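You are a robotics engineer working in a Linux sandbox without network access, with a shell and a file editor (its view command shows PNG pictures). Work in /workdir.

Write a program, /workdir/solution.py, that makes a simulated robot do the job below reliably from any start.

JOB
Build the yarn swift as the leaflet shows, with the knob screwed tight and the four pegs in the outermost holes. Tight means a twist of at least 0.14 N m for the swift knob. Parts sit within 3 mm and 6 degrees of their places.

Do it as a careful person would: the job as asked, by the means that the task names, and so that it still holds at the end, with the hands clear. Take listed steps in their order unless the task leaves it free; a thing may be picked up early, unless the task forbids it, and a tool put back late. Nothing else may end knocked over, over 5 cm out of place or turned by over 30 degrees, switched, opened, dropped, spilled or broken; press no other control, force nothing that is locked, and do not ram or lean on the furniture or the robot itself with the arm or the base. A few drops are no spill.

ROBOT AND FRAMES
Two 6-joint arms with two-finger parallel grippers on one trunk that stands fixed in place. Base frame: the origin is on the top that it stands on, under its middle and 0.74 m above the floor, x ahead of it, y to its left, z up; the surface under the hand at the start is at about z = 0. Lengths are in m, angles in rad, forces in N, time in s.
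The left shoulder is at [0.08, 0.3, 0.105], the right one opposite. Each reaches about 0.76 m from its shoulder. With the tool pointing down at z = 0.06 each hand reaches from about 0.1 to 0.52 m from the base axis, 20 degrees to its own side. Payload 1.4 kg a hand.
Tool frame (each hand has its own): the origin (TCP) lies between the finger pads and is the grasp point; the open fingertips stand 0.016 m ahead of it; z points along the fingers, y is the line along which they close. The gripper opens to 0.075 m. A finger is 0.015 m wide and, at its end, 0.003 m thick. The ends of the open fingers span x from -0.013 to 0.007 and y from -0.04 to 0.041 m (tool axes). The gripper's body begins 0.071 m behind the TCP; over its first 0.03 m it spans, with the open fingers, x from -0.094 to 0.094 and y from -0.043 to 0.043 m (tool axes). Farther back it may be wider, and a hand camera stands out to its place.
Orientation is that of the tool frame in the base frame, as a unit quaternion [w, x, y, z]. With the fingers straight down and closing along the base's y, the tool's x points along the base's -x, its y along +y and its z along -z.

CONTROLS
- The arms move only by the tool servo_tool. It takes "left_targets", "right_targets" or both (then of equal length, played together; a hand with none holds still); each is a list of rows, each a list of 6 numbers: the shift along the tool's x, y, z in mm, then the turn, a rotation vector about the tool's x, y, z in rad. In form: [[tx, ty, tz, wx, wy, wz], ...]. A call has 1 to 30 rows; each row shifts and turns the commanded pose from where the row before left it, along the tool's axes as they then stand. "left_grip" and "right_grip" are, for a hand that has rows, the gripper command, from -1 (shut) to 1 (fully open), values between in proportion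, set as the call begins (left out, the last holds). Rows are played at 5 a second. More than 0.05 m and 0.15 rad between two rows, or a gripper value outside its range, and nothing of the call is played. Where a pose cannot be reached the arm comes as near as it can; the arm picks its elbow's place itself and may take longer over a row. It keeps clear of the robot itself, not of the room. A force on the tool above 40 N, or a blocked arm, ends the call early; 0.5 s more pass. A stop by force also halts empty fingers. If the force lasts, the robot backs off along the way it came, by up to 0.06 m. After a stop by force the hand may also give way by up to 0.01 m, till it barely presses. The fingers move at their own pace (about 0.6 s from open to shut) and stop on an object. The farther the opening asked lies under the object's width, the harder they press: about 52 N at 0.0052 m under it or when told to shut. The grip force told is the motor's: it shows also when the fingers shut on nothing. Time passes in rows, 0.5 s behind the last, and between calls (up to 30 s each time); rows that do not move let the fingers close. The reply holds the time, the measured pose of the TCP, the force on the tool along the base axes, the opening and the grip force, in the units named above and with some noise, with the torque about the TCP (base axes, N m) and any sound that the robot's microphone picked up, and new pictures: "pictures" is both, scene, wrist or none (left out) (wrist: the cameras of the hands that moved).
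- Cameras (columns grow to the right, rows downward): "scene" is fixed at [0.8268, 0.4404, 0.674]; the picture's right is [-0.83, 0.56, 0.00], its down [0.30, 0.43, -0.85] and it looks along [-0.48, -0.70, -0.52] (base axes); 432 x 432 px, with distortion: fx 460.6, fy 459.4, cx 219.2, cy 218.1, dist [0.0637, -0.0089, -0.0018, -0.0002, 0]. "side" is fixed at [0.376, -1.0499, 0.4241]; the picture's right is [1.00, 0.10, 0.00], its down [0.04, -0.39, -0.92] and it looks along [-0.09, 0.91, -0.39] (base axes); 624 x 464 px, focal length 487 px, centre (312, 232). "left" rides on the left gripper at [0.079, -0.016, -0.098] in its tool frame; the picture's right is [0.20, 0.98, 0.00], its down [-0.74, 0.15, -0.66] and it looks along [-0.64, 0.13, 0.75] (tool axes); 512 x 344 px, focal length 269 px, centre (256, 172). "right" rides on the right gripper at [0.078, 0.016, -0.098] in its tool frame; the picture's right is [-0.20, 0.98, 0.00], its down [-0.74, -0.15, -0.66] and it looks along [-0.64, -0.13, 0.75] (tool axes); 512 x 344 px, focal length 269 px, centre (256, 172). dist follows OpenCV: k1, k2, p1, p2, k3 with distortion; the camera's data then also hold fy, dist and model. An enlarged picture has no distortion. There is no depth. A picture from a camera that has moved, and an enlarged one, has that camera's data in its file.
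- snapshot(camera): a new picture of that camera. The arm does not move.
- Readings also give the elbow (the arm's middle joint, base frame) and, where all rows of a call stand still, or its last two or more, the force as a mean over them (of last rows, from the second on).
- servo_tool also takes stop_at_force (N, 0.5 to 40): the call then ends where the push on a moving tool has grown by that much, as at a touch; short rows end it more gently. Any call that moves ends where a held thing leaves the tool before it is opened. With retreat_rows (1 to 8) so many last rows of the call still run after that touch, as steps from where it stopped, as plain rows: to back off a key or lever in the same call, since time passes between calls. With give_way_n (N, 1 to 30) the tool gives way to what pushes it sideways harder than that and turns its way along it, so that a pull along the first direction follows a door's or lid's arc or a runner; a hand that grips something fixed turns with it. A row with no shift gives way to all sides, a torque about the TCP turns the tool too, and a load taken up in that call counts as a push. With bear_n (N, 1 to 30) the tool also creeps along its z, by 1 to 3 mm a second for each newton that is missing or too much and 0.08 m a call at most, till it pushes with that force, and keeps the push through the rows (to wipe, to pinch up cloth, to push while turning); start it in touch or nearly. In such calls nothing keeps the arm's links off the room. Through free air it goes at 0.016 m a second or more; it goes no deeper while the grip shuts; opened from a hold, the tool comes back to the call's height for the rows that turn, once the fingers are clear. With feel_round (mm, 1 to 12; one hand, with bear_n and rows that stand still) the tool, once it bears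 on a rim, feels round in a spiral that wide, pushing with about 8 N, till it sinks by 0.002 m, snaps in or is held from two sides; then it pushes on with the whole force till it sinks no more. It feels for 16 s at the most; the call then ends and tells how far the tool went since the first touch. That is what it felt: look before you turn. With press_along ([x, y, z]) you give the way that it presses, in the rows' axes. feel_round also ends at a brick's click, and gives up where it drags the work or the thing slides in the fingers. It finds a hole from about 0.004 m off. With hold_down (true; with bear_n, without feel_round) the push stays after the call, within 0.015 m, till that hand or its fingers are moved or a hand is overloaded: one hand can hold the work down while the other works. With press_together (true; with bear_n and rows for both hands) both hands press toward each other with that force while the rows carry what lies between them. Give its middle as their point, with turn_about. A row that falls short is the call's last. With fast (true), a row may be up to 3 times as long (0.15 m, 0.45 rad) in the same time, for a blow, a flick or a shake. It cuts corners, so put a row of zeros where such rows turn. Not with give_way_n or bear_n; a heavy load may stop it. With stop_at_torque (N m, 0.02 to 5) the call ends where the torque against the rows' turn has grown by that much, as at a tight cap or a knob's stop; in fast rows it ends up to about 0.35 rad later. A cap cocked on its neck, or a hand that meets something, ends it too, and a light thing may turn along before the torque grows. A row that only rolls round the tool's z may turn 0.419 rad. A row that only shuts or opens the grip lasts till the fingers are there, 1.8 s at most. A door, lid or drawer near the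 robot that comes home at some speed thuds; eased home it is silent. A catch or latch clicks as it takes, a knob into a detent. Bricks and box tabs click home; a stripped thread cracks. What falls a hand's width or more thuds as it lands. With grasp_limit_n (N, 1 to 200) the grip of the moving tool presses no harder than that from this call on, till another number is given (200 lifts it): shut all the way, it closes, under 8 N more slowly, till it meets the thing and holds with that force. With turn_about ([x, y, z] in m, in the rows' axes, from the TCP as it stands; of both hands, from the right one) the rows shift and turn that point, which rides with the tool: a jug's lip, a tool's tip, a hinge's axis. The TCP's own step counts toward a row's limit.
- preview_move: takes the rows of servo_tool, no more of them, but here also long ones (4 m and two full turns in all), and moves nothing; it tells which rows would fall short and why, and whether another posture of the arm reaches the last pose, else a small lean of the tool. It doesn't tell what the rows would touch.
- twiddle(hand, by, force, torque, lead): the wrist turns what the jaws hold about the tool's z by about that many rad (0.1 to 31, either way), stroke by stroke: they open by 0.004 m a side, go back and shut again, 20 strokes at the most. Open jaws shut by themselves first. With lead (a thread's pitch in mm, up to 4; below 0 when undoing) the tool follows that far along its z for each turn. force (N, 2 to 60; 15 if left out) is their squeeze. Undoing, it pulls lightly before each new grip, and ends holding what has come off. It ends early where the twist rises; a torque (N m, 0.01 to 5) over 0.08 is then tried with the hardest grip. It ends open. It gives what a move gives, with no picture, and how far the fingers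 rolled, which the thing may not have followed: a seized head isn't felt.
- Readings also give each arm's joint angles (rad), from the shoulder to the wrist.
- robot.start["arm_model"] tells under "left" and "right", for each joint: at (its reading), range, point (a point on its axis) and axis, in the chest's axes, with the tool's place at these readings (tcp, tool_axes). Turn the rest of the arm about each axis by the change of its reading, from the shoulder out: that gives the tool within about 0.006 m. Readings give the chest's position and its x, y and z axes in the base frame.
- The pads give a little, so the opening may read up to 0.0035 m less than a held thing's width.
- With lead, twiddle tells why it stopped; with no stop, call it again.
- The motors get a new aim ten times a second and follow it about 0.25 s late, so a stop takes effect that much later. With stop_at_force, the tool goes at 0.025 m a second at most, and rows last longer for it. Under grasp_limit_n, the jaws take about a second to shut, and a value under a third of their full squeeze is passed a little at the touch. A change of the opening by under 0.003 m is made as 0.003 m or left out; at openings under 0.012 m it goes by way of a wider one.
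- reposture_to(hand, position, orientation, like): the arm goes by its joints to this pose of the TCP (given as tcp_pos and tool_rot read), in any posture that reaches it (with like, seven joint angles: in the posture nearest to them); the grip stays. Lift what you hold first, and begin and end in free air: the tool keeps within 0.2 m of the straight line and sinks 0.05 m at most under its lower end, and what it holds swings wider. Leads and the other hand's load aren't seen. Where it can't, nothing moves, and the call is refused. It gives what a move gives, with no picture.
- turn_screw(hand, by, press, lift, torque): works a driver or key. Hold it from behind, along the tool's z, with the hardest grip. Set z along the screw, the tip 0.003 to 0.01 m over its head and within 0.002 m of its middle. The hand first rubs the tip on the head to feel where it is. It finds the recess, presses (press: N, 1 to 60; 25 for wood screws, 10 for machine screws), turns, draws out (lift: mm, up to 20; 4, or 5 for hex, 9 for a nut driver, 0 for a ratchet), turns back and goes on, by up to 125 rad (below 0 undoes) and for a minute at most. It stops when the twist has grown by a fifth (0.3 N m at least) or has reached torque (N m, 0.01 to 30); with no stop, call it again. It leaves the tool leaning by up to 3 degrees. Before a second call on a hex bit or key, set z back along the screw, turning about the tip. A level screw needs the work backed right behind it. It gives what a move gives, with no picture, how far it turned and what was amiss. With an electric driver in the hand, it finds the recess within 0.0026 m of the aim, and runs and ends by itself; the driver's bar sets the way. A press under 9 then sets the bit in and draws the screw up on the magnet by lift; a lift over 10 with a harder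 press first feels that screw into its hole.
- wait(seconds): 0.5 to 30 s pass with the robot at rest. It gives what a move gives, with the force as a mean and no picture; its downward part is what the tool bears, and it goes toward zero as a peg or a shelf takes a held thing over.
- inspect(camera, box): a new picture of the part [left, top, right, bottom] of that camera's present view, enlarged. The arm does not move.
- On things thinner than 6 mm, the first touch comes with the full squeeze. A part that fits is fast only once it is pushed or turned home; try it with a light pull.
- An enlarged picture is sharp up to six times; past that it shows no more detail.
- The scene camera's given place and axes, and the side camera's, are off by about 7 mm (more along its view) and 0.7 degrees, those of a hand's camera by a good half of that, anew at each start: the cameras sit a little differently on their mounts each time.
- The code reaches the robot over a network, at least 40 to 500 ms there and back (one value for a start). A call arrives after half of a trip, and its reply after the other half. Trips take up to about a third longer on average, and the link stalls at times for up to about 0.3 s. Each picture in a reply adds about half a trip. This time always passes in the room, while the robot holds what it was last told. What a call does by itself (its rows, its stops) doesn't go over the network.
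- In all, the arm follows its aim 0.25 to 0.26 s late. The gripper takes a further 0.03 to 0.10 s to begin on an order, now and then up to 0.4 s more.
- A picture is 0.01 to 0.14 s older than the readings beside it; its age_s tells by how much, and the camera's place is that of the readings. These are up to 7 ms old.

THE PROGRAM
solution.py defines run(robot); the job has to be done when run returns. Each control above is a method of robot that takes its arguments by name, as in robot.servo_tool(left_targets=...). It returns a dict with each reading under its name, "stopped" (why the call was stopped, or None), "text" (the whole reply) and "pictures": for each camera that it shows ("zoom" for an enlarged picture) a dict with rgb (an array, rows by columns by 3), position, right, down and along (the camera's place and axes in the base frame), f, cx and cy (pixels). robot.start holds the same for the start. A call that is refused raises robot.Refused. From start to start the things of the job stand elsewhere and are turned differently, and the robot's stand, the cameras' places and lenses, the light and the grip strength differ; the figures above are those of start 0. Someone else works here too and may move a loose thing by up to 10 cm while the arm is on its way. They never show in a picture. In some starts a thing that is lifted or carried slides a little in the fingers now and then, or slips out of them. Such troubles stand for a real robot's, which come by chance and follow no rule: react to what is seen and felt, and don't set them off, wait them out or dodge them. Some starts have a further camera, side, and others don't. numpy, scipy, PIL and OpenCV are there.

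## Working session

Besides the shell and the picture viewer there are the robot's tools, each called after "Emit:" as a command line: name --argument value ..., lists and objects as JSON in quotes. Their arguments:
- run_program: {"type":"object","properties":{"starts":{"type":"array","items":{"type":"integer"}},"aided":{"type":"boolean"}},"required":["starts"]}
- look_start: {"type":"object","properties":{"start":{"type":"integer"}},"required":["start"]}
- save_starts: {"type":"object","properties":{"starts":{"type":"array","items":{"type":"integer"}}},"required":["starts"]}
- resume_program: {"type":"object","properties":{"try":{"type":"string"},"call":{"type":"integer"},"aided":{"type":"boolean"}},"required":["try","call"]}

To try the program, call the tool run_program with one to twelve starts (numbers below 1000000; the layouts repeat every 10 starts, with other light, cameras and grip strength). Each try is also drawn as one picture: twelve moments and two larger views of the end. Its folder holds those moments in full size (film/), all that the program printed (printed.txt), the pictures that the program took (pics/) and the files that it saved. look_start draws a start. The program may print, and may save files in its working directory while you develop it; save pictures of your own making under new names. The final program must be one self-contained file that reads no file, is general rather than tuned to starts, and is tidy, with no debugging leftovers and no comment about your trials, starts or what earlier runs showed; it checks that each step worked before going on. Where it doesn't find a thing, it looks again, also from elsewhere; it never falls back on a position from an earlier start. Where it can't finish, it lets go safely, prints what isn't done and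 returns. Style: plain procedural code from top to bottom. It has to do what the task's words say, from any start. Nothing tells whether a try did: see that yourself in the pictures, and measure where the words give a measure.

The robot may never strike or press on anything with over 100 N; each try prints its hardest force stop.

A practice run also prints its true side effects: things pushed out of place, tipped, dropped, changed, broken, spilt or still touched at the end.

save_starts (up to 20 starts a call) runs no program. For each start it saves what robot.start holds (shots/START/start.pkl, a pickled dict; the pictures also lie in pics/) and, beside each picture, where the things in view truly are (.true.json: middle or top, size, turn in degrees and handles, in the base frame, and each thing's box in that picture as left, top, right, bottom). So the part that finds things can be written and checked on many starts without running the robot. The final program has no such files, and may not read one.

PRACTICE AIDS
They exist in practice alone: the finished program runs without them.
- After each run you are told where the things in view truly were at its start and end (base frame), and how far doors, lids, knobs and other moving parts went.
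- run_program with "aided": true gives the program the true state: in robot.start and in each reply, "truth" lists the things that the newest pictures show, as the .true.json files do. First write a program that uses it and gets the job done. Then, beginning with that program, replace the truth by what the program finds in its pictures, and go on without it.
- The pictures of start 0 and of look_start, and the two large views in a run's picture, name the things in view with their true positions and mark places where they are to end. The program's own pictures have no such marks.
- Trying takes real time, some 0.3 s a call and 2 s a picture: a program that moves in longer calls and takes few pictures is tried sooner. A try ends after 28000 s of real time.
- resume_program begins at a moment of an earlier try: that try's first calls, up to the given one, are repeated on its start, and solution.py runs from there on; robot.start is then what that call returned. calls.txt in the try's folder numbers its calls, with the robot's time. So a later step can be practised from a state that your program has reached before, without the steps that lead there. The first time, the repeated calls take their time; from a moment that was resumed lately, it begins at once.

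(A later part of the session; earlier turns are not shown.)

```bash
cd /workdir; cat $(ls -d runs/* | tail -1)/printed.txt
```

```text
start 0.0 [ 397.9 -294.3  122.8] [ 0.57  1.15 -0.23] [-1.4, 0.0, 0.3] [0.01, -0.01, 0.03] [0.01, 0.452, 0.0, 1.283, 1.428, 1.56, 0.016] None
still 1.1 [ 398.  -294.   122.8] [ 0.57  1.15 -0.23] [-0.2, 0.2, 0.3] [0.01, 0.01, 0.04] [0.01, 0.452, 0.0, 1.283, 1.428, 1.56, 0.016] None
clock: 1.1
left_tcp_pos: [0.397, 0.2942, 0.1154]
left_tool_rot: [-0.007, -0.003, 1.0, -0.005]
left_ft_force: [-0.4, -0.3, -0.6]
left_mean force: [-0.05, -0.35, -0.05]
left_torque: [0.04, 0.03, 0.02]
left_width: 0.075
left_grip_force: 0.0
left_joint angles: [0.01, 0.438, 0.0, 1.328, 1.388, 1.56, 0.016]
left_elbow: [0.192, 0.299, 0.3439]
right_tcp_pos: [0.398, -0.294, 0.1228]
right_tool_rot: [-0.01, 0.002, 1.0, 0.005]
right_ft_force: [-0.2, 0.2, 0.3]
right_mean force: [-0.1, -0.08, -0.16]
right_torque: [0.01, 0.01, 0.04]
right_width: 0.075
right_grip_force: 0.2
right_joint angles: [0.01, 0.452, 0.0, 1.283, 1.428, 1.56, 0.016]
right_elbow: [0.195, -0.299, 0.343]
right joints allow a turn about the tool's z of: [2.094, -2.094]
chest position: [0.0, -0.0002, 0.105]
chest axes: [[1.0, 0.0, 0.0], [0.0, 1.0, 0.0], [0.0, 0.0, 1.0]]
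dict_keys(['stopped', 'text', 'clock', 'left_tcp_pos', 'left_tool_rot', 'left_ft_force', 'left_mean force', 'left_torque', 'left_width', 'left_grip_force', 'left_joint angles', 'left_elbow', 'right_tcp_pos', 'right_tool_rot', 'right_ft_force', 'right_mean force', 'right_torque', 'right_width', 'right_grip_force', 'right_joint angles', 'right_elbow', "right joints allow a turn about the tool's z of", 'chest position', 'chest axes', 'pictures'])
still 2.1 [ 398.  -294.   122.8] [ 0.57  1.15 -0.23] [-0.7, 0.1, 0.3] [-0.02, 0.0, -0.02] [0.01, 0.452, 0.0, 1.283, 1.428, 1.56, 0.016] None
x-160 3.6 [ 241.  -293.9  128.8] [ 0.57  1.03 -0.34] [1.6, 0.3, 1.0] [0.01, -0.04, 0.01] [0.017, -0.164, 0.0, 1.965, 1.358, 1.559, 0.023] None
wait 5.3 [ 240.6 -294.   128.5] [ 0.57  1.15 -0.34] [2.1, 0.4, 2.0] [-0.01, 0.05, -0.01] [0.017, -0.164, 0.0, 1.967, 1.358, 1.559, 0.023] None
wait 8.9 [ 240.1 -294.2  128.2] [ 0.57  1.15 -0.34] [2.5, 0.6, 1.7] [0.0, 0.04, 0.0] [0.017, -0.166, 0.0, 1.967, 1.358, 1.559, 0.023] None
still 10.0 [ 240.  -294.2  128.2] [ 0.57  1.15 -0.34] [2.3, 0.1, 1.9] [0.0, 0.08, 0.0] [0.017, -0.166, 0.0, 1.967, 1.358, 1.559, 0.023] None
ax0 1 10.9 [ 239.3 -293.9  127.5] [ 0.57  1.26 -0.23] [2.7, -0.2, 3.0] [-0.03, 0.01, 0.02] [0.019, -0.166, 0.0, 1.97, 1.358, 1.559, 0.023] None
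ax0 1 11.8 [ 238.8 -293.6  127.2] [ 0.57  1.38 -0.23] [3.9, -0.3, 1.5] [0.02, 0.02, 0.01] [0.019, -0.166, 0.0, 1.972, 1.36, 1.559, 0.023] None
ax0 1 12.6 [ 237.7 -293.5  126.6] [ 0.57  1.6  -0.23] [3.1, -0.7, 2.2] [-0.01, 0.05, 0.0] [0.021, -0.166, 0.0, 1.977, 1.36, 1.559, 0.023] None
ax0 1 13.5 [ 236.2 -293.9  126. ] [ 0.57  1.72 -0.34] [3.2, 0.7, 1.7] [0.01, 0.0, 0.04] [0.017, -0.173, 0.0, 1.983, 1.36, 1.559, 0.023] None
ax0 1 14.4 [ 235.6 -293.5  126.6] [ 0.57  1.49 -0.23] [3.5, 0.4, 0.8] [0.01, 0.04, 0.02] [0.019, -0.176, 0.0, 1.984, 1.36, 1.559, 0.023] None
ax0 1 15.2 [ 234.  -293.8  126.6] [ 0.57  1.38 -0.23] [3.3, -0.1, 2.4] [0.02, 0.01, 0.03] [0.019, -0.183, 0.0, 1.99, 1.36, 1.559, 0.023] None
ax0 1 16.1 [ 233.8 -293.7  126.7] [ 0.57  1.38 -0.23] [3.7, -0.6, 1.2] [0.01, 0.0, 0.03] [0.021, -0.183, 0.0, 1.99, 1.36, 1.559, 0.023] None
ax0 1 17.0 [ 232.5 -293.4  126.5] [ 0.57  1.38 -0.23] [3.2, -0.3, 1.7] [0.0, 0.04, 0.01] [0.019, -0.19, 0.0, 1.997, 1.36, 1.559, 0.023] None
ax0 -1 18.1 [ 232.3 -293.6  126.4] [ 0.57  1.38 -0.23] [1.8, 0.8, 0.6] [0.01, 0.01, 0.01] [0.019, -0.19, 0.0, 1.997, 1.36, 1.559, 0.023] None
ax0 -1 19.0 [ 232.4 -293.6  126.4] [ 0.57  1.38 -0.23] [1.8, 0.1, 0.6] [-0.02, 0.03, 0.02] [0.019, -0.19, 0.0, 1.997, 1.36, 1.559, 0.023] None
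ax0 -1 19.9 [ 232.5 -293.5  126.3] [ 0.57  1.38 -0.23] [-1.1, 0.3, 0.1] [-0.01, 0.02, 0.01] [0.019, -0.19, 0.0, 1.997, 1.36, 1.559, 0.023] None
ax0 -1 20.8 [ 232.5 -293.7  126.3] [ 0.57  1.38 -0.34] [-0.2, 0.0, -1.4] [0.0, 0.03, -0.01] [0.019, -0.19, 0.0, 1.997, 1.36, 1.559, 0.023] None
ax0 -1 21.7 [ 232.6 -293.4  126.3] [ 0.57  1.38 -0.23] [-2.0, -0.8, 0.1] [0.0, 0.03, -0.02] [0.019, -0.19, 0.0, 1.997, 1.36, 1.559, 0.023] None
ax0 -1 22.5 [ 233.1 -293.6  125.8] [ 0.57  1.38 -0.11] [-2.8, -0.7, -1.2] [-0.04, 0.05, 0.07] [0.021, -0.188, 0.0, 1.997, 1.356, 1.559, 0.023] None
ax0 -1 23.4 [ 233.3 -293.5  125.8] [ 0.57  1.26 -0.11] [-2.4, -0.6, -1.2] [0.01, 0.04, 0.03] [0.021, -0.188, 0.0, 1.997, 1.356, 1.559, 0.023] None
ax0 -1 24.3 [ 233.2 -293.7  124.9] [ 0.57  1.72 -0.23] [-2.6, -0.2, -1.9] [-0.03, 0.03, 0.04] [0.021, -0.183, 0.0, 1.997, 1.356, 1.559, 0.023] None
ax1 1 25.1 [ 233.2 -293.4  125. ] [ 0.57  1.72 -0.11] [-2.6, -1.6, -1.8] [0.02, 0.03, 0.09] [0.021, -0.183, 0.0, 1.997, 1.356, 1.559, 0.023] None
ax1 1 26.0 [ 233.3 -293.3  125. ] [ 0.57  1.72 -0.11] [-2.6, -0.4, -0.8] [0.0, 0.01, 0.05] [0.023, -0.183, 0.0, 1.997, 1.356, 1.559, 0.024] None
ax1 1 26.9 [ 233.4 -292.2  125.3] [ 0.57  1.72 -0.11] [-2.7, -0.8, -1.4] [0.01, 0.04, 0.03] [0.028, -0.182, 0.0, 1.995, 1.356, 1.559, 0.03] None
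ax1 1 27.8 [ 233.6 -290.9  125.3] [ 0.57  1.6  -0.11] [-2.3, -2.0, -2.9] [-0.03, 0.05, 0.07] [0.033, -0.182, 0.0, 1.995, 1.356, 1.559, 0.033] None
ax1 1 28.7 [ 233.6 -290.6  125.4] [ 0.57  1.6  -0.11] [-2.2, -1.8, -0.8] [0.0, 0.06, 0.06] [0.033, -0.182, 0.0, 1.995, 1.356, 1.559, 0.035] None
ax1 1 29.6 [ 233.8 -288.9  125.3] [0.57 1.6  0.  ] [-1.3, -1.9, -2.1] [-0.04, 0.05, 0.06] [0.04, -0.182, 0.0, 1.995, 1.356, 1.559, 0.042] None
ax1 1 30.4 [ 233.8 -288.7  125.3] [ 0.57  1.6  -0.11] [-2.1, -1.9, -1.8] [0.03, 0.04, 0.05] [0.042, -0.182, 0.0, 1.995, 1.356, 1.559, 0.044] None
ax1 1 31.3 [ 233.8 -288.   125.3] [ 0.57  1.6  -0.11] [-2.5, -1.6, -2.4] [0.01, 0.01, 0.04] [0.045, -0.182, 0.0, 1.995, 1.356, 1.559, 0.049] None
ax1 -1 32.2 [ 233.8 -287.9  125.3] [ 0.57  1.6  -0.11] [-2.8, -0.6, -2.2] [0.01, 0.03, 0.05] [0.045, -0.182, 0.0, 1.993, 1.356, 1.559, 0.049] None
ax1 -1 33.1 [ 233.8 -287.9  125.4] [ 0.57  1.6  -0.11] [-1.4, -0.9, -2.3] [0.01, 0.01, 0.04] [0.045, -0.182, 0.0, 1.993, 1.356, 1.559, 0.049] None
ax1 -1 34.0 [ 233.9 -288.3  125.5] [ 0.57  1.49 -0.23] [-2.1, -0.7, -1.3] [-0.01, 0.02, 0.02] [0.044, -0.182, 0.0, 1.993, 1.356, 1.559, 0.047] None
ax1 -1 34.9 [ 233.9 -288.9  125.5] [ 0.57  1.49 -0.34] [-3.5, 0.8, -2.1] [0.02, 0.0, 0.0] [0.042, -0.182, 0.0, 1.993, 1.356, 1.559, 0.047] None
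ax1 -1 35.8 [ 233.9 -289.2  125.5] [ 0.57  1.49 -0.46] [-1.5, 0.1, -1.3] [0.02, 0.02, -0.04] [0.04, -0.182, 0.0, 1.993, 1.356, 1.559, 0.047] None
ax1 -1 36.6 [ 234.1 -289.3  125.5] [ 0.57  1.49 -0.46] [-3.7, 1.2, -1.0] [0.01, 0.03, -0.06] [0.04, -0.182, 0.0, 1.993, 1.356, 1.559, 0.047] None
ax1 -1 37.5 [ 234.3 -290.2  125.6] [ 0.57  1.49 -0.46] [-4.2, 1.3, -1.7] [0.01, -0.02, -0.02] [0.035, -0.182, 0.0, 1.993, 1.356, 1.559, 0.044] None
ax1 -1 38.4 [ 234.4 -291.2  125.6] [ 0.57  1.49 -0.46] [-2.1, 0.7, -1.3] [0.02, 0.07, -0.05] [0.03, -0.182, 0.0, 1.993, 1.356, 1.559, 0.038] None
ax2 1 39.3 [ 234.7 -291.6  125.5] [ 0.57  1.38 -0.46] [-1.8, 1.7, -0.5] [-0.01, 0.03, -0.07] [0.028, -0.182, 0.0, 1.993, 1.354, 1.559, 0.035] None
ax2 1 40.2 [ 235.6 -291.8  125.2] [ 0.57  1.15 -0.46] [-0.7, 1.4, -0.3] [0.02, 0.06, -0.06] [0.028, -0.182, 0.0, 1.993, 1.351, 1.559, 0.035] None
ax2 1 41.0 [ 235.9 -291.8  125.1] [ 0.57  1.15 -0.46] [-1.6, 1.4, -0.1] [0.0, 0.02, -0.06] [0.028, -0.182, 0.0, 1.993, 1.349, 1.559, 0.035] None
ax2 1 41.9 [ 238.  -291.5  124.6] [ 0.57  0.57 -0.46] [0.3, 1.1, 1.0] [-0.01, 0.05, -0.01] [0.028, -0.182, 0.0, 1.993, 1.34, 1.559, 0.035] None
ax2 1 42.8 [ 238.5 -291.6  124.4] [ 0.57  0.46 -0.46] [0.4, 0.9, 1.9] [0.0, 0.04, -0.06] [0.028, -0.182, 0.0, 1.995, 1.337, 1.559, 0.035] None
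ax2 1 43.7 [ 239.2 -291.6  123.7] [ 0.69  0.34 -0.46] [-0.5, 0.4, 1.1] [0.01, 0.05, -0.04] [0.028, -0.182, 0.0, 1.997, 1.333, 1.559, 0.035] None
ax2 1 44.7 [ 239.3 -291.6  123.6] [ 0.69  0.34 -0.46] [1.2, 0.9, 2.0] [0.02, 0.03, -0.01] [0.028, -0.182, 0.0, 1.997, 1.332, 1.559, 0.035] None
ax2 1 45.6 [ 238.8 -291.8  121.8] [ 0.57  0.46 -0.46] [-0.1, 1.8, 1.8] [-0.02, 0.04, -0.04] [0.026, -0.182, 0.0, 2.002, 1.326, 1.559, 0.035] None
ax2 -1 46.5 [ 238.7 -291.8  121.8] [ 0.57  0.46 -0.46] [-1.3, 1.3, 1.7] [-0.02, 0.01, -0.03] [0.026, -0.182, 0.0, 2.004, 1.328, 1.559, 0.035] None
ax2 -1 47.3 [ 238.6 -291.7  121.8] [ 0.57  0.57 -0.46] [-1.3, 1.3, -0.1] [0.03, 0.04, -0.01] [0.026, -0.182, 0.0, 2.004, 1.328, 1.559, 0.035] None
ax2 -1 48.2 [ 238.4 -291.8  121.9] [ 0.57  0.57 -0.46] [-1.3, 0.6, 0.7] [-0.02, -0.04, -0.04] [0.026, -0.182, 0.0, 2.004, 1.328, 1.559, 0.035] None
ax2 -1 49.0 [ 238.1 -291.9  122.3] [ 0.57  0.57 -0.46] [-1.1, 0.3, -0.7] [-0.04, 0.0, -0.03] [0.026, -0.182, 0.0, 2.002, 1.33, 1.559, 0.035] None
ax2 -1 49.9 [ 238.2 -291.9  122.3] [ 0.57  0.57 -0.46] [-2.5, -0.3, 0.2] [0.01, -0.04, -0.06] [0.026, -0.182, 0.0, 2.002, 1.33, 1.559, 0.035] None
ax2 -1 50.8 [ 237.6 -292.   122.6] [ 0.57  0.8  -0.46] [-1.6, 1.1, -1.3] [-0.04, -0.03, -0.05] [0.026, -0.182, 0.0, 2.002, 1.333, 1.559, 0.035] None
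ax2 -1 51.7 [ 236.5 -291.9  122.9] [ 0.57  1.03 -0.46] [-2.3, 0.6, -2.3] [0.04, -0.04, -0.01] [0.026, -0.182, 0.0, 2.002, 1.337, 1.559, 0.035] None
ax2 -1 52.6 [ 235.7 -291.9  123.2] [ 0.57  1.15 -0.57] [-2.9, 0.9, -2.1] [-0.05, -0.05, -0.03] [0.026, -0.182, 0.0, 2.0, 1.342, 1.559, 0.035] None
roll 1 53.5 [ 235.6 -292.   123.3] [ 0.57  1.15 -0.57] [-3.1, 1.3, -2.2] [0.0, -0.02, -0.04] [0.026, -0.182, 0.0, 2.0, 1.342, 1.559, 0.035] None
roll 1 54.4 [ 235.7 -292.3  123.4] [ 0.57  1.15 -0.69] [-3.6, 0.7, -2.3] [-0.02, -0.05, -0.03] [0.024, -0.182, 0.0, 2.0, 1.342, 1.559, 0.035] None
roll 1 55.3 [ 235.8 -292.3  123.4] [ 0.57  1.15 -0.69] [-2.7, 1.4, -2.8] [0.02, -0.02, -0.01] [0.024, -0.18, 0.0, 2.0, 1.342, 1.559, 0.035] None
roll 1 56.2 [ 235.3 -292.3  123.6] [ 0.57  1.26 -0.69] [-3.5, 0.8, -2.1] [0.0, -0.04, 0.0] [0.024, -0.182, 0.0, 1.998, 1.346, 1.559, 0.037] None
roll 1 57.1 [ 235.4 -292.4  123.7] [ 0.57  1.26 -0.8 ] [-3.5, 1.4, -2.3] [0.02, -0.03, 0.05] [0.023, -0.18, 0.0, 1.998, 1.346, 1.559, 0.037] None
roll -1 57.9 [ 235.5 -292.4  123.7] [ 0.57  1.26 -0.8 ] [-3.5, 1.1, -3.1] [0.03, -0.05, 0.05] [0.023, -0.18, 0.0, 1.998, 1.346, 1.559, 0.037] None
roll -1 58.8 [ 235.7 -292.2  123.9] [ 0.57  1.26 -0.69] [-3.0, 0.1, -2.0] [0.0, -0.05, 0.02] [0.024, -0.18, 0.0, 1.997, 1.346, 1.559, 0.037] None
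roll -1 59.7 [ 235.7 -292.3  124. ] [ 0.57  1.26 -0.69] [-1.9, 0.4, -2.1] [0.03, 0.0, -0.05] [0.023, -0.18, 0.0, 1.997, 1.346, 1.559, 0.035] None
roll -1 60.5 [ 235.8 -292.3  124. ] [ 0.57  1.26 -0.69] [-1.9, 0.8, -2.5] [0.03, -0.05, -0.02] [0.023, -0.18, 0.0, 1.997, 1.346, 1.559, 0.035] None
roll -1 61.5 [ 235.8 -292.4  124.1] [ 0.57  1.15 -0.57] [-2.5, 0.6, -2.9] [0.06, -0.06, -0.07] [0.023, -0.18, 0.0, 1.997, 1.346, 1.559, 0.035] None
{'stopped': None, 'text': 'right hand would fall short: row 2, 3, 4 (row 2: joint 4 at its end (1 is at the shoulder); short by 0.02 m and 0.0 rad; no clear posture reaches the last pose from here)', 'right hand would fall short': 'row 2, 3, 4 (row 2: joint 4 at its end (1 is at the shoulder); short by 0.02 m and 0.0 rad; no clear posture reaches the last pose from here)', 'pictures': {}}
```

```bash
cd /workdir; cat > solution.py <<'E'
import numpy as np,pickle
from scipy.spatial.transform import Rotation as Rot
def pose(r):
    q=r['right_tool_rot'];return np.array(r['right_tcp_pos']),Rot.from_quat([q[1],q[2],q[3],q[0]]).as_matrix()
def down(psi,pitch=0): return Rot.from_euler('ZY',[psi,pitch],degrees=True).as_matrix()@np.diag([-1.,1,-1])
def run(robot):
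    log=[]
    cmd=list(pose(robot.start))
    def go(p,R,grip=None,pic='wrist'):
        p=np.array(p);p0,R0=cmd
        w=Rot.from_matrix(R0.T@R).as_rotvec()
        n=int(max(np.linalg.norm(p-p0)/0.03,np.linalg.norm(w)/0.14)+1)
        rows=[];Rc=R0
        for i in range(n):
            rows.append(list(Rc.T@(p-p0)/n*1000)+list(w/n));Rc=Rc@Rot.from_rotvec(w/n).as_matrix()
        rows+=[[0]*6]*2
        kw={} if grip is None else {'right_grip':grip}
        for i in range(0,len(rows),30):
            r=robot.servo_tool(right_targets=rows[i:i+30],pictures=pic if i+30>=len(rows) else 'none',**kw)
        cmd[:]=p,R
        a,B=pose(r)
        print(np.round(p*1000),np.round((a-p)*1000,1),np.round(np.degrees(Rot.from_matrix(B@R.T).as_rotvec()),1),r['right_joint angles'],r['stopped'])
        log.append(r);return r
    def zoom(box):
        r=robot.inspect(camera='right',box=box);log.append(r)
    T={t['name']:np.array(t['centre']) for t in robot.start['truth']}
    y=T['swift foot'][1]
    go([0.30,y,0.15],down(0))
    go([0.22,y,0.15],down(0,20))
    go([0.28,y+0.05,0.15],down(45))
    go([0.28,y+0.1,0.15],down(90))
    go([0.28,y-0.05,0.15],down(90))
    go([0.28,y-0.05,0.15],down(90,15))
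    go([0.28,y+0.05,0.15],down(0))
    go([0.28,y+0.05,0.15],down(-90))
    go([0.26,y-0.12,0.15],down(-90))
    go([0.258,y-0.24,0.10],down(0))
    go([0.258,y-0.24,0.06],down(0));zoom([128,0,384,172])
    go([0.178,y-0.165,0.06],down(-45));zoom([170,30,340,144])
    go([0.233,y,0.11],down(-45));zoom([170,0,340,114])
    go([0.233,y,0.09],down(0));zoom([170,30,340,144])
    go([0.208,y+0.175,0.09],down(45))
    go([0.208,y+0.175,0.05],down(45));zoom([170,30,340,144])
    go([0.363,y+0.015,0.09],down(90))
    go([0.363,y+0.015,0.05],down(90));zoom([170,30,340,144])
    go([0.426,y+0.015,0.05],down(90))
    go([0.426,y+0.15,0.05],down(90));zoom([170,30,340,200])
    go([0.33,y+0.15,0.13],down(90))
    go([0.278,y+0.25,0.13],down(90));zoom([170,0,340,144])
    for g in (0.3,-0.3,-1):
        go([0.278,y+0.15,0.13],down(90),grip=g);print(log[-1]['right_width'])
    zoom([170,80,340,200])
    pickle.dump((robot.start,log),open('log.pkl','wb'))
E
```

```text
(no output)
```

Emit:
run_program --starts '[0,2,3,8]' --aided true

```text
start 0: the program ran to its end; ended at 57 s after 34 calls; force stops 0; side effects: none; picture: runs/005_start0/film.png
truly, at the start (base frame, m): swift foot middle [0.233, -0.35, 0.038], turned 90.0 degrees; cross foot middle [0.258, -0.59, 0.018], turned -180.0 degrees; nylon spacer middle [0.178, -0.515, 0.014], turned -90.0 degrees; swift arm middle [0.363, -0.335, 0.017], turned 90.0 degrees; swift arm middle [0.426, -0.335, 0.017], turned 90.0 degrees; yarn peg middle [0.388, -0.075, 0.056], turned -90.0 degrees; yarn peg middle [0.333, -0.075, 0.056], turned -90.0 degrees; yarn peg middle [0.278, -0.075, 0.056], turned -90.0 degrees; yarn peg middle [0.223, -0.075, 0.056], turned -90.0 degrees; swift knob middle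 [0.208, -0.175, 0.02], turned -90.0 degrees; swift parts board middle [0.288, -0.35, 0.013], turned 90.0 degrees
truly, at the end (base frame, m): swift foot middle [0.233, -0.35, 0.038], turned 90.0 degrees; cross foot middle [0.258, -0.59, 0.018], turned 180.0 degrees; nylon spacer middle [0.178, -0.515, 0.014], turned -90.0 degrees; swift arm middle [0.363, -0.335, 0.017], turned 90.0 degrees; swift arm middle [0.426, -0.335, 0.017], turned 90.0 degrees; yarn peg middle [0.388, -0.075, 0.056], turned -90.0 degrees; yarn peg middle [0.333, -0.075, 0.056], turned -90.0 degrees; yarn peg middle [0.278, -0.075, 0.056], turned -75.0 degrees; yarn peg middle [0.223, -0.075, 0.056], turned -90.0 degrees; swift knob middle [0.208, -0.175, 0.02], turned -90.0 degrees; swift parts board middle [0.288, -0.35, 0.013], turned 90.0 degrees
9.9 -1.1] [0.108, -0.068, 0.0, 1.749, 1.29, 1.593, -0.66] None
[ 280. -250.  150.] [40.5  1.5  8.6] [ 0.4 -9.8 -1.1] [0.384, -0.117, 0.0, 1.813, 1.285, 1.628, -1.171] None
[ 280. -400.  150.] [35.4  0.3  9.2] [ -0.3 -10.2  -0.6] [-0.237, -0.192, 0.0, 1.878, 1.281, 1.536, -1.794] None
[ 280. -400.  150.] [40.6  1.8  8.4] [ 0.8 -9.8  0.2] [-0.065, -0.19, 0.0, 1.941, 1.204, 1.805, -1.639] None
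[ 280. -300.  150.] [37.5 -2.7  6.3] [-0.6 -9.1  0.8] [-0.002, -0.028, 0.0, 1.714, 1.297, 1.578, -0.017] None
[ 280. -300.  150.] [40.3  0.1  7.6] [-0.6 -9.7  1.2] [-0.18, -0.175, 0.0, 1.868, 1.281, 1.55, 1.374] None
[ 260. -470.  150.] [36.9  1.5  3.9] [ -0.6 -10.1  -0.4] [-0.792, 0.056, 0.0, 1.665, 1.29, 1.454, 0.792] None
[ 258. -590.  100.] [46.1  5.6  7.2] [ 0.1 -9.8 -0.3] [-0.833, 0.405, 0.0, 1.389, 1.232, 1.443, -0.82] None
[ 258. -590.   60.] [54.8 -2.4 14.8] [ -0.9 -10.7   0.1] [-0.829, 0.436, 0.0, 1.471, 1.096, 1.443, -0.822] None
[ 178. -515.   60.] [ 58.4  -0.6 -10.4] [ 0.5 -9.3  0.9] [-0.941, 0.148, 0.0, 1.958, 0.946, 1.433, -0.166] None
[ 233. -350.  110.] [46.7 -0.4 -3.1] [ 0.9 -9.8  0.4] [-0.363, -0.173, 0.0, 2.049, 1.112, 1.494, 0.422] None
[ 233. -350.   90.] [51.9  0.6  5.5] [  0.7 -11.   -1.3] [-0.216, -0.164, 0.0, 2.077, 1.042, 1.52, -0.19] None
[ 208. -175.   90.] [47.4 -1.3 -6.1] [ 0.1 -9.4  0.5] [0.663, -0.103, 0.0, 2.079, 1.033, 1.67, -0.136] None
[ 208. -175.   50.] [58.2  4.6 -0.1] [  1.  -10.8  -0. ] [0.654, -0.049, 0.0, 2.166, 0.866, 1.672, -0.138] None
[ 363. -335.   90.] [47.9  0.9 23.1] [ -0.3 -10.9  -0.8] [0.035, 0.131, 0.0, 1.751, 1.07, 1.585, -1.522] None
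[ 363. -335.   50.] [57.6  1.4 29.3] [ -0.3 -11.   -0.6] [0.035, 0.183, 0.0, 1.824, 0.941, 1.585, -1.525] None
[ 426. -335.   50.] [53.8  1.6 39.3] [ -0.4 -11.1  -0.6] [0.03, 0.401, 0.0, 1.503, 1.045, 1.583, -1.532] None
[ 426. -200.   50.] [54.6  1.1 40. ] [  0.9 -10.8   0.3] [0.351, 0.511, 0.0, 1.333, 1.115, 1.621, -1.23] None
[ 330. -200.  130.] [47.3  1.8 17.2] [  0.7 -10.5   0. ] [0.464, 0.14, 0.0, 1.6, 1.232, 1.641, -1.114] None
[ 278. -100.  130.] [42.4 -0.1  8.3] [  0.6 -10.1   0.2] [0.808, 0.201, 0.0, 1.562, 1.246, 1.689, -0.773] None
[ 278. -200.  130.] [45.7  1.7  8.1] [ -0.6 -10.1  -0.4] [0.56, -0.019, 0.0, 1.808, 1.21, 1.674, -1.011] None
0.049
[ 278. -200.  130.] [45.8  1.7  8. ] [ -0.6 -10.1  -0.3] [0.56, -0.019, 0.0, 1.808, 1.21, 1.674, -1.012] None
0.026
[ 278. -200.  130.] [45.7  1.7  7.4] [ -0.5 -10.2  -0.2] [0.56, -0.023, 0.0, 1.815, 1.203, 1.674, -1.014] None
0.0

start 2: the program ran to its end; ended at 53 s after 34 calls; force stops 0; side effects: none; picture: runs/005_start2/film.png
truly, at the start (base frame, m): swift foot middle [0.233, -0.3, 0.038], turned 90.0 degrees; cross foot middle [0.258, -0.54, 0.018], turned -180.0 degrees; nylon spacer middle [0.178, -0.465, 0.014], turned -90.0 degrees; swift arm middle [0.363, -0.285, 0.017], turned 90.0 degrees; swift arm middle [0.426, -0.285, 0.017], turned 90.0 degrees; yarn peg middle [0.388, -0.025, 0.056], turned -90.0 degrees; yarn peg middle [0.333, -0.025, 0.056], turned -90.0 degrees; yarn peg middle [0.278, -0.025, 0.056], turned -90.0 degrees; yarn peg middle [0.223, -0.025, 0.056], turned -90.0 degrees; swift knob middle [0.208, -0.125, 0.02], turned -90.0 degrees; swift parts board middle [0.288, -0.3, 0.013], turned 90.0 degrees; crate sign middle [0.179, 0.09, -0.203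], turned 90.0 degrees; cross wall middle [0.211, -0.07, -0.217], turned 90.0 degrees
truly, at the end (base frame, m): swift foot middle [0.233, -0.3, 0.038], turned 90.0 degrees; cross foot middle [0.288, -0.59, 0.018], turned -179.0 degrees; nylon spacer middle [0.178, -0.465, 0.014], turned -90.0 degrees; swift arm middle [0.363, -0.285, 0.017], turned 90.0 degrees; swift arm middle [0.426, -0.285, 0.017], turned 90.0 degrees; yarn peg middle [0.388, -0.025, 0.056], turned -90.0 degrees; yarn peg middle [0.333, -0.025, 0.056], turned -90.0 degrees; yarn peg middle [0.277, -0.026, 0.056], turned -83.0 degrees; yarn peg middle [0.223, -0.025, 0.056], turned -90.0 degrees; swift knob middle [0.208, -0.125, 0.02], turned -90.0 degrees; swift parts board middle [0.288, -0.3, 0.013], turned 90.0 degrees; cross wall middle [0.211, -0.07, -0.217], turned 90.0 degrees; crate sign middle [0.179, 0.09, -0.203], turned 90.0 degrees
 -9.9 -0.9] [0.29, -0.026, 0.0, 1.709, 1.292, 1.613, -0.483] None
[ 280. -200.  150.] [41.8  0.6  9.1] [ 0.5 -9.9 -1.1] [0.55, -0.03, 0.0, 1.731, 1.288, 1.655, -1.009] None
[ 280. -350.  150.] [42.5 -2.8 10.2] [ -0.1 -10.3  -0.6] [-0.035, -0.19, 0.0, 1.873, 1.279, 1.567, -1.595] None
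[ 280. -350.  150.] [42.  -0.5 14.2] [  1.1 -11.    0.7] [0.136, -0.187, 0.0, 1.915, 1.251, 1.838, -1.442] None
[ 280. -250.  150.] [41.7 -3.   6.8] [-0.8 -9.5  0.8] [0.178, 0.0, 0.0, 1.684, 1.297, 1.613, 0.159] None
[ 280. -250.  150.] [44.   0.3  9.7] [ -0.5 -10.4   1.1] [0.03, -0.185, 0.0, 1.869, 1.278, 1.583, 1.581] None
[ 260. -420.  150.] [38.4  0.6  4.7] [ -0.4 -10.3  -0.6] [-0.661, -0.07, 0.0, 1.787, 1.276, 1.468, 0.927] None
[ 258. -540.  100.] [48.3  3.6  7. ] [ 0.2 -9.9 -0.3] [-0.738, 0.274, 0.0, 1.567, 1.176, 1.452, -0.723] None
[ 258. -540.   60.] [57.8 -2.9 11.9] [ -0.6 -10.9   0. ] [-0.733, 0.309, 0.0, 1.66, 1.025, 1.452, -0.724] None
[ 178. -465.   60.] [60.7 -2.7 -9.2] [ 0.3 -9.8  1.1] [-0.831, 0.002, 0.0, 2.114, 0.915, 1.442, -0.058] None
[ 233. -300.  110.] [48.2  0.7 -5.5] [ 0.5 -9.8  0.7] [-0.141, -0.22, 0.0, 2.096, 1.1, 1.536, 0.634] None
[ 233. -300.   90.] [52.9 -0.1  5.3] [  0.6 -11.2  -0.8] [-0.009, -0.185, 0.0, 2.094, 1.037, 1.56, 0.007] None
[ 208. -125.   90.] [51.1  0.2 -3.7] [  0.8 -10.3  -0.5] [0.794, 0.024, 0.0, 1.944, 1.035, 1.691, 0.01] None
[ 208. -125.   50.] [60.5  3.3  3. ] [  1.  -10.8  -0.2] [0.782, 0.079, 0.0, 2.025, 0.894, 1.691, -0.009] None
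[ 363. -285.   90.] [50.6 -1.6 26.6] [ -0.2 -11.3  -0.5] [0.178, 0.157, 0.0, 1.709, 1.086, 1.609, -1.388] None
[ 363. -285.   50.] [60.   0.  32.9] [ -0.2 -11.4  -0.4] [0.178, 0.204, 0.0, 1.789, 0.956, 1.609, -1.389] None
[ 426. -285.   50.] [56.   0.3 41.4] [ -0.2 -11.5  -0.2] [0.154, 0.421, 0.0, 1.468, 1.056, 1.604, -1.415] None
[ 426. -150.   50.] [55.1  1.5 43.1] [  1.  -11.2   0.7] [0.461, 0.593, 0.0, 1.194, 1.171, 1.642, -1.129] None
[ 330. -150.  130.] [49.   3.3 18.9] [  0.7 -10.8   0.5] [0.597, 0.246, 0.0, 1.466, 1.267, 1.665, -0.99] None
[278. -50. 130.] [43.8 -0.8  9.4] [  0.6 -10.6   0.6] [0.899, 0.354, 0.0, 1.361, 1.302, 1.705, -0.691] None
[ 278. -150.  130.] [46.9 -0.1  8.8] [ -0.8 -10.4  -0.3] [0.696, 0.093, 0.0, 1.689, 1.229, 1.698, -0.878] None
0.049
[ 278. -150.  130.] [46.5 -0.1  7.7] [ -0.7 -10.5  -0.2] [0.696, 0.089, 0.0, 1.696, 1.223, 1.698, -0.878] None
0.0259
[ 278. -150.  130.] [46.4 -0.6  6.9] [ -0.6 -10.6  -0.2] [0.696, 0.087, 0.0, 1.703, 1.216, 1.698, -0.88] None
0.0

start 3: the program ran to its end; ended at 60 s after 34 calls; force stops 0; side effects: none; picture: runs/005_start3/film.png
truly, at the start (base frame, m): swift foot middle [0.233, -0.35, 0.038], turned 90.0 degrees; cross foot middle [0.258, -0.59, 0.018], turned 180.0 degrees; nylon spacer middle [0.178, -0.515, 0.014], turned -90.0 degrees; swift arm middle [0.363, -0.335, 0.017], turned 90.0 degrees; swift arm middle [0.426, -0.335, 0.017], turned 90.0 degrees; yarn peg middle [0.388, -0.075, 0.056], turned -90.0 degrees; yarn peg middle [0.333, -0.075, 0.056], turned -90.0 degrees; yarn peg middle [0.278, -0.075, 0.056], turned -90.0 degrees; yarn peg middle [0.223, -0.075, 0.056], turned -90.0 degrees; swift knob middle [0.208, -0.175, 0.02], turned -90.0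 degrees; swift parts board middle [0.288, -0.35, 0.013], turned 90.0 degrees
truly, at the end (base frame, m): swift foot middle [0.233, -0.35, 0.038], turned 90.0 degrees; cross foot middle [0.258, -0.59, 0.018], turned 180.0 degrees; nylon spacer middle [0.178, -0.515, 0.014], turned -90.0 degrees; swift arm middle [0.363, -0.335, 0.017], turned 90.0 degrees; swift arm middle [0.426, -0.335, 0.017], turned 90.0 degrees; yarn peg middle [0.388, -0.075, 0.056], turned -90.0 degrees; yarn peg middle [0.333, -0.075, 0.056], turned -90.0 degrees; yarn peg middle [0.278, -0.075, 0.056], turned -90.0 degrees; yarn peg middle [0.223, -0.075, 0.056], turned -90.0 degrees; swift knob middle [0.208, -0.175, 0.02], turned -90.0 degrees; swift parts board middle [0.288, -0.35, 0.013], turned 90.0 degrees
0.0, 1.742, 1.285, 1.593, -0.658] None
[ 280. -250.  150.] [43.6  1.6  9.6] [  0.4 -10.5  -1.1] [0.382, -0.115, 0.0, 1.81, 1.276, 1.632, -1.176] None
[ 280. -400.  150.] [38.1  0.7 10.7] [ -0.4 -11.   -0.8] [-0.232, -0.192, 0.0, 1.874, 1.271, 1.536, -1.787] None
[ 280. -400.  150.] [43.4  2.4  7.7] [  0.8 -10.2   0.7] [-0.061, -0.19, 0.0, 1.946, 1.19, 1.805, -1.644] None
[ 280. -300.  150.] [39.7 -1.9  5.9] [-0.5 -9.6  0.9] [0.0, -0.028, 0.0, 1.716, 1.286, 1.58, -0.017] None
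[ 280. -300.  150.] [43.6 -0.8  9.4] [ -0.6 -10.5   0.8] [-0.185, -0.176, 0.0, 1.864, 1.272, 1.545, 1.374] None
[ 260. -470.  150.] [40.5  1.4  2.5] [ -0.5 -10.7  -0.6] [-0.789, 0.058, 0.0, 1.67, 1.274, 1.447, 0.801] None
[ 258. -590.  100.] [49.5  6.1  7.7] [  0.1 -10.2  -0.5] [-0.829, 0.412, 0.0, 1.377, 1.234, 1.438, -0.812] None
[ 258. -590.   60.] [59.9 -2.6 16.3] [ -0.9 -11.2   0. ] [-0.824, 0.443, 0.0, 1.456, 1.098, 1.438, -0.813] None
[ 178. -515.   60.] [ 63.   -1.1 -10.7] [  0.3 -10.2   0.6] [-0.935, 0.15, 0.0, 1.958, 0.932, 1.426, -0.154] None
[ 233. -350.  110.] [54.  -0.5 -4.3] [  0.2 -11.4   0.6] [-0.349, -0.175, 0.0, 2.054, 1.077, 1.499, 0.433] None
[ 233. -350.   90.] [55.2  0.6  5.8] [  0.3 -11.6  -0.7] [-0.209, -0.161, 0.0, 2.073, 1.031, 1.525, -0.192] None
[ 208. -175.   90.] [49.4 -4.  -5.2] [  0.  -10.3   0.6] [0.654, -0.113, 0.0, 2.086, 1.026, 1.677, -0.15] None
[ 208. -175.   50.] [61.3  1.3  0.4] [  0.7 -11.3  -0.1] [0.642, -0.051, 0.0, 2.168, 0.86, 1.677, -0.148] None
[ 363. -335.   90.] [48.1 -0.6 25.3] [ -0.6 -11.6  -0.9] [0.033, 0.12, 0.0, 1.758, 1.061, 1.59, -1.524] None
[ 363. -335.   50.] [59.2 -0.6 33. ] [ -0.6 -11.7  -0.6] [0.031, 0.178, 0.0, 1.822, 0.941, 1.588, -1.531] None
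[ 426. -335.   50.] [56.6  0.9 42.3] [ -0.3 -11.7  -0.4] [0.028, 0.4, 0.0, 1.492, 1.044, 1.583, -1.536] None
[ 426. -200.   50.] [57.   0.9 43.1] [  0.7 -11.4   0.6] [0.351, 0.51, 0.0, 1.328, 1.114, 1.625, -1.236] None
[ 330. -200.  130.] [52.   1.8 17.9] [  0.7 -11.3   0.2] [0.461, 0.143, 0.0, 1.597, 1.218, 1.646, -1.122] None
[ 278. -100.  130.] [46.7 -1.9 10.8] [  0.8 -10.9   0.5] [0.801, 0.199, 0.0, 1.557, 1.243, 1.698, -0.789] None
[ 278. -200.  130.] [46.6  1.7  8.9] [ -0.6 -10.6  -0.5] [0.562, -0.023, 0.0, 1.81, 1.204, 1.679, -1.009] None
0.049
[ 278. -200.  130.] [46.6  1.7  8.4] [ -0.6 -10.6  -0.5] [0.562, -0.023, 0.0, 1.812, 1.203, 1.679, -1.009] None
0.0258
[ 278. -200.  130.] [46.5  1.6  8.4] [ -0.6 -10.6  -0.5] [0.562, -0.023, 0.0, 1.812, 1.203, 1.679, -1.009] None
0.0

start 8: the program ran to its end; ended at 69 s after 34 calls; force stops 0; side effects: none; picture: runs/005_start8/film.png
truly, at the start (base frame, m): swift foot middle [0.233, -0.3, 0.038], turned 90.0 degrees; cross foot middle [0.258, -0.54, 0.018], turned -180.0 degrees; nylon spacer middle [0.178, -0.465, 0.014], turned -90.0 degrees; swift arm middle [0.363, -0.285, 0.017], turned 90.0 degrees; swift arm middle [0.426, -0.285, 0.017], turned 90.0 degrees; yarn peg middle [0.388, -0.025, 0.056], turned -90.0 degrees; yarn peg middle [0.333, -0.025, 0.056], turned -90.0 degrees; yarn peg middle [0.278, -0.025, 0.056], turned -90.0 degrees; yarn peg middle [0.223, -0.025, 0.056], turned -90.0 degrees; swift knob middle [0.208, -0.125, 0.02], turned -90.0 degrees; swift parts board middle [0.288, -0.3, 0.013], turned 90.0 degrees
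truly, at the end (base frame, m): swift foot middle [0.233, -0.3, 0.038], turned 90.0 degrees; cross foot middle [0.258, -0.54, 0.018], turned 180.0 degrees; nylon spacer middle [0.178, -0.465, 0.014], turned -90.0 degrees; swift arm middle [0.363, -0.285, 0.017], turned 90.0 degrees; swift arm middle [0.426, -0.285, 0.017], turned 90.0 degrees; yarn peg middle [0.388, -0.025, 0.056], turned -90.0 degrees; yarn peg middle [0.333, -0.025, 0.056], turned -90.0 degrees; yarn peg middle [0.278, -0.025, 0.056], turned -86.0 degrees; yarn peg middle [0.223, -0.025, 0.056], turned -90.0 degrees; swift knob middle [0.208, -0.125, 0.02], turned -90.0 degrees; swift parts board middle [0.288, -0.3, 0.013], turned 90.0 degrees
2  -1. ] [0.291, -0.023, 0.0, 1.705, 1.288, 1.618, -0.482] None
[ 280. -200.  150.] [43.8 -0.9 10.2] [  0.4 -10.5  -1. ] [0.545, -0.033, 0.0, 1.731, 1.281, 1.66, -1.016] None
[ 280. -350.  150.] [44.   0.  10.6] [ -0.2 -10.5  -0.5] [-0.023, -0.188, 0.0, 1.871, 1.276, 1.571, -1.585] None
[ 280. -350.  150.] [42.5  0.7 13.7] [  0.8 -11.6   0.5] [0.145, -0.188, 0.0, 1.923, 1.243, 1.845, -1.431] None
[ 280. -250.  150.] [42.9 -1.4  8.8] [ -0.5 -10.3   0.9] [0.18, -0.007, 0.0, 1.684, 1.288, 1.607, 0.159] None
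[ 280. -250.  150.] [42.3 -0.6  8.4] [ -0.5 -10.5   1.1] [0.028, -0.194, 0.0, 1.881, 1.271, 1.583, 1.58] None
[ 260. -420.  150.] [40.5  1.1  4.5] [ -0.3 -10.9  -0.5] [-0.66, -0.07, 0.0, 1.791, 1.267, 1.461, 0.929] None
[ 258. -540.  100.] [47.7  5.   7.6] [  0.2 -10.4  -0.7] [-0.74, 0.262, 0.0, 1.58, 1.166, 1.445, -0.721] None
[ 258. -540.   60.] [58.2 -2.5 14.4] [ -0.6 -11.6  -0.2] [-0.737, 0.3, 0.0, 1.663, 1.021, 1.445, -0.723] None
[ 178. -465.   60.] [61.6 -0.1 -7.7] [  0.1 -10.2   1.2] [-0.826, -0.009, 0.0, 2.119, 0.915, 1.436, -0.054] None
[ 233. -300.  110.] [49.5 -1.1 -5.3] [  0.7 -10.6   0.6] [-0.152, -0.227, 0.0, 2.101, 1.087, 1.531, 0.627] None
[ 233. -300.   90.] [53.7 -0.2  5. ] [  0.7 -11.5  -0.9] [-0.012, -0.188, 0.0, 2.1, 1.03, 1.557, 0.005] None
[ 208. -125.   90.] [53.1  0.  -4.1] [  1.  -11.   -0.6] [0.792, 0.019, 0.0, 1.951, 1.025, 1.696, 0.009] None
[ 208. -125.   50.] [62.3  3.   4.6] [  1.2 -11.4  -0.2] [0.778, 0.07, 0.0, 2.026, 0.887, 1.695, -0.01] None
[ 363. -285.   90.] [50.3  0.1 25.4] [ -0.2 -11.9  -0.6] [0.185, 0.147, 0.0, 1.728, 1.065, 1.613, -1.379] None
[ 363. -285.   50.] [59.3  2.3 32.6] [ -0.  -11.8  -0.4] [0.185, 0.194, 0.0, 1.801, 0.942, 1.611, -1.382] None
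[ 426. -285.   50.] [56.8  3.  41.6] [ -0.  -12.2  -0.3] [0.159, 0.414, 0.0, 1.478, 1.04, 1.606, -1.41] None
[ 426. -150.   50.] [57.1  3.4 43.5] [  1.1 -11.8   0.8] [0.463, 0.595, 0.0, 1.192, 1.161, 1.644, -1.129] None
[ 330. -150.  130.] [48.   3.8 18.7] [  0.8 -11.2   0.5] [0.6, 0.237, 0.0, 1.48, 1.253, 1.667, -0.988] None
[278. -50. 130.] [43.1 -0.9  9.9] [  1.  -11.    0.7] [0.904, 0.34, 0.0, 1.379, 1.288, 1.71, -0.689] None
[ 278. -150.  130.] [45.4 -1.6  9.8] [ -0.9 -11.1  -0.5] [0.7, 0.079, 0.0, 1.702, 1.222, 1.707, -0.873] None
0.049
[ 278. -150.  130.] [45.2 -0.9  9.5] [ -0.6 -11.   -0.3] [0.7, 0.079, 0.0, 1.703, 1.22, 1.703, -0.874] None
0.026
[ 278. -150.  130.] [45.3 -1.   8.8] [ -0.6 -10.8  -0.2] [0.698, 0.079, 0.0, 1.707, 1.218, 1.7, -0.88] None
0.0
```

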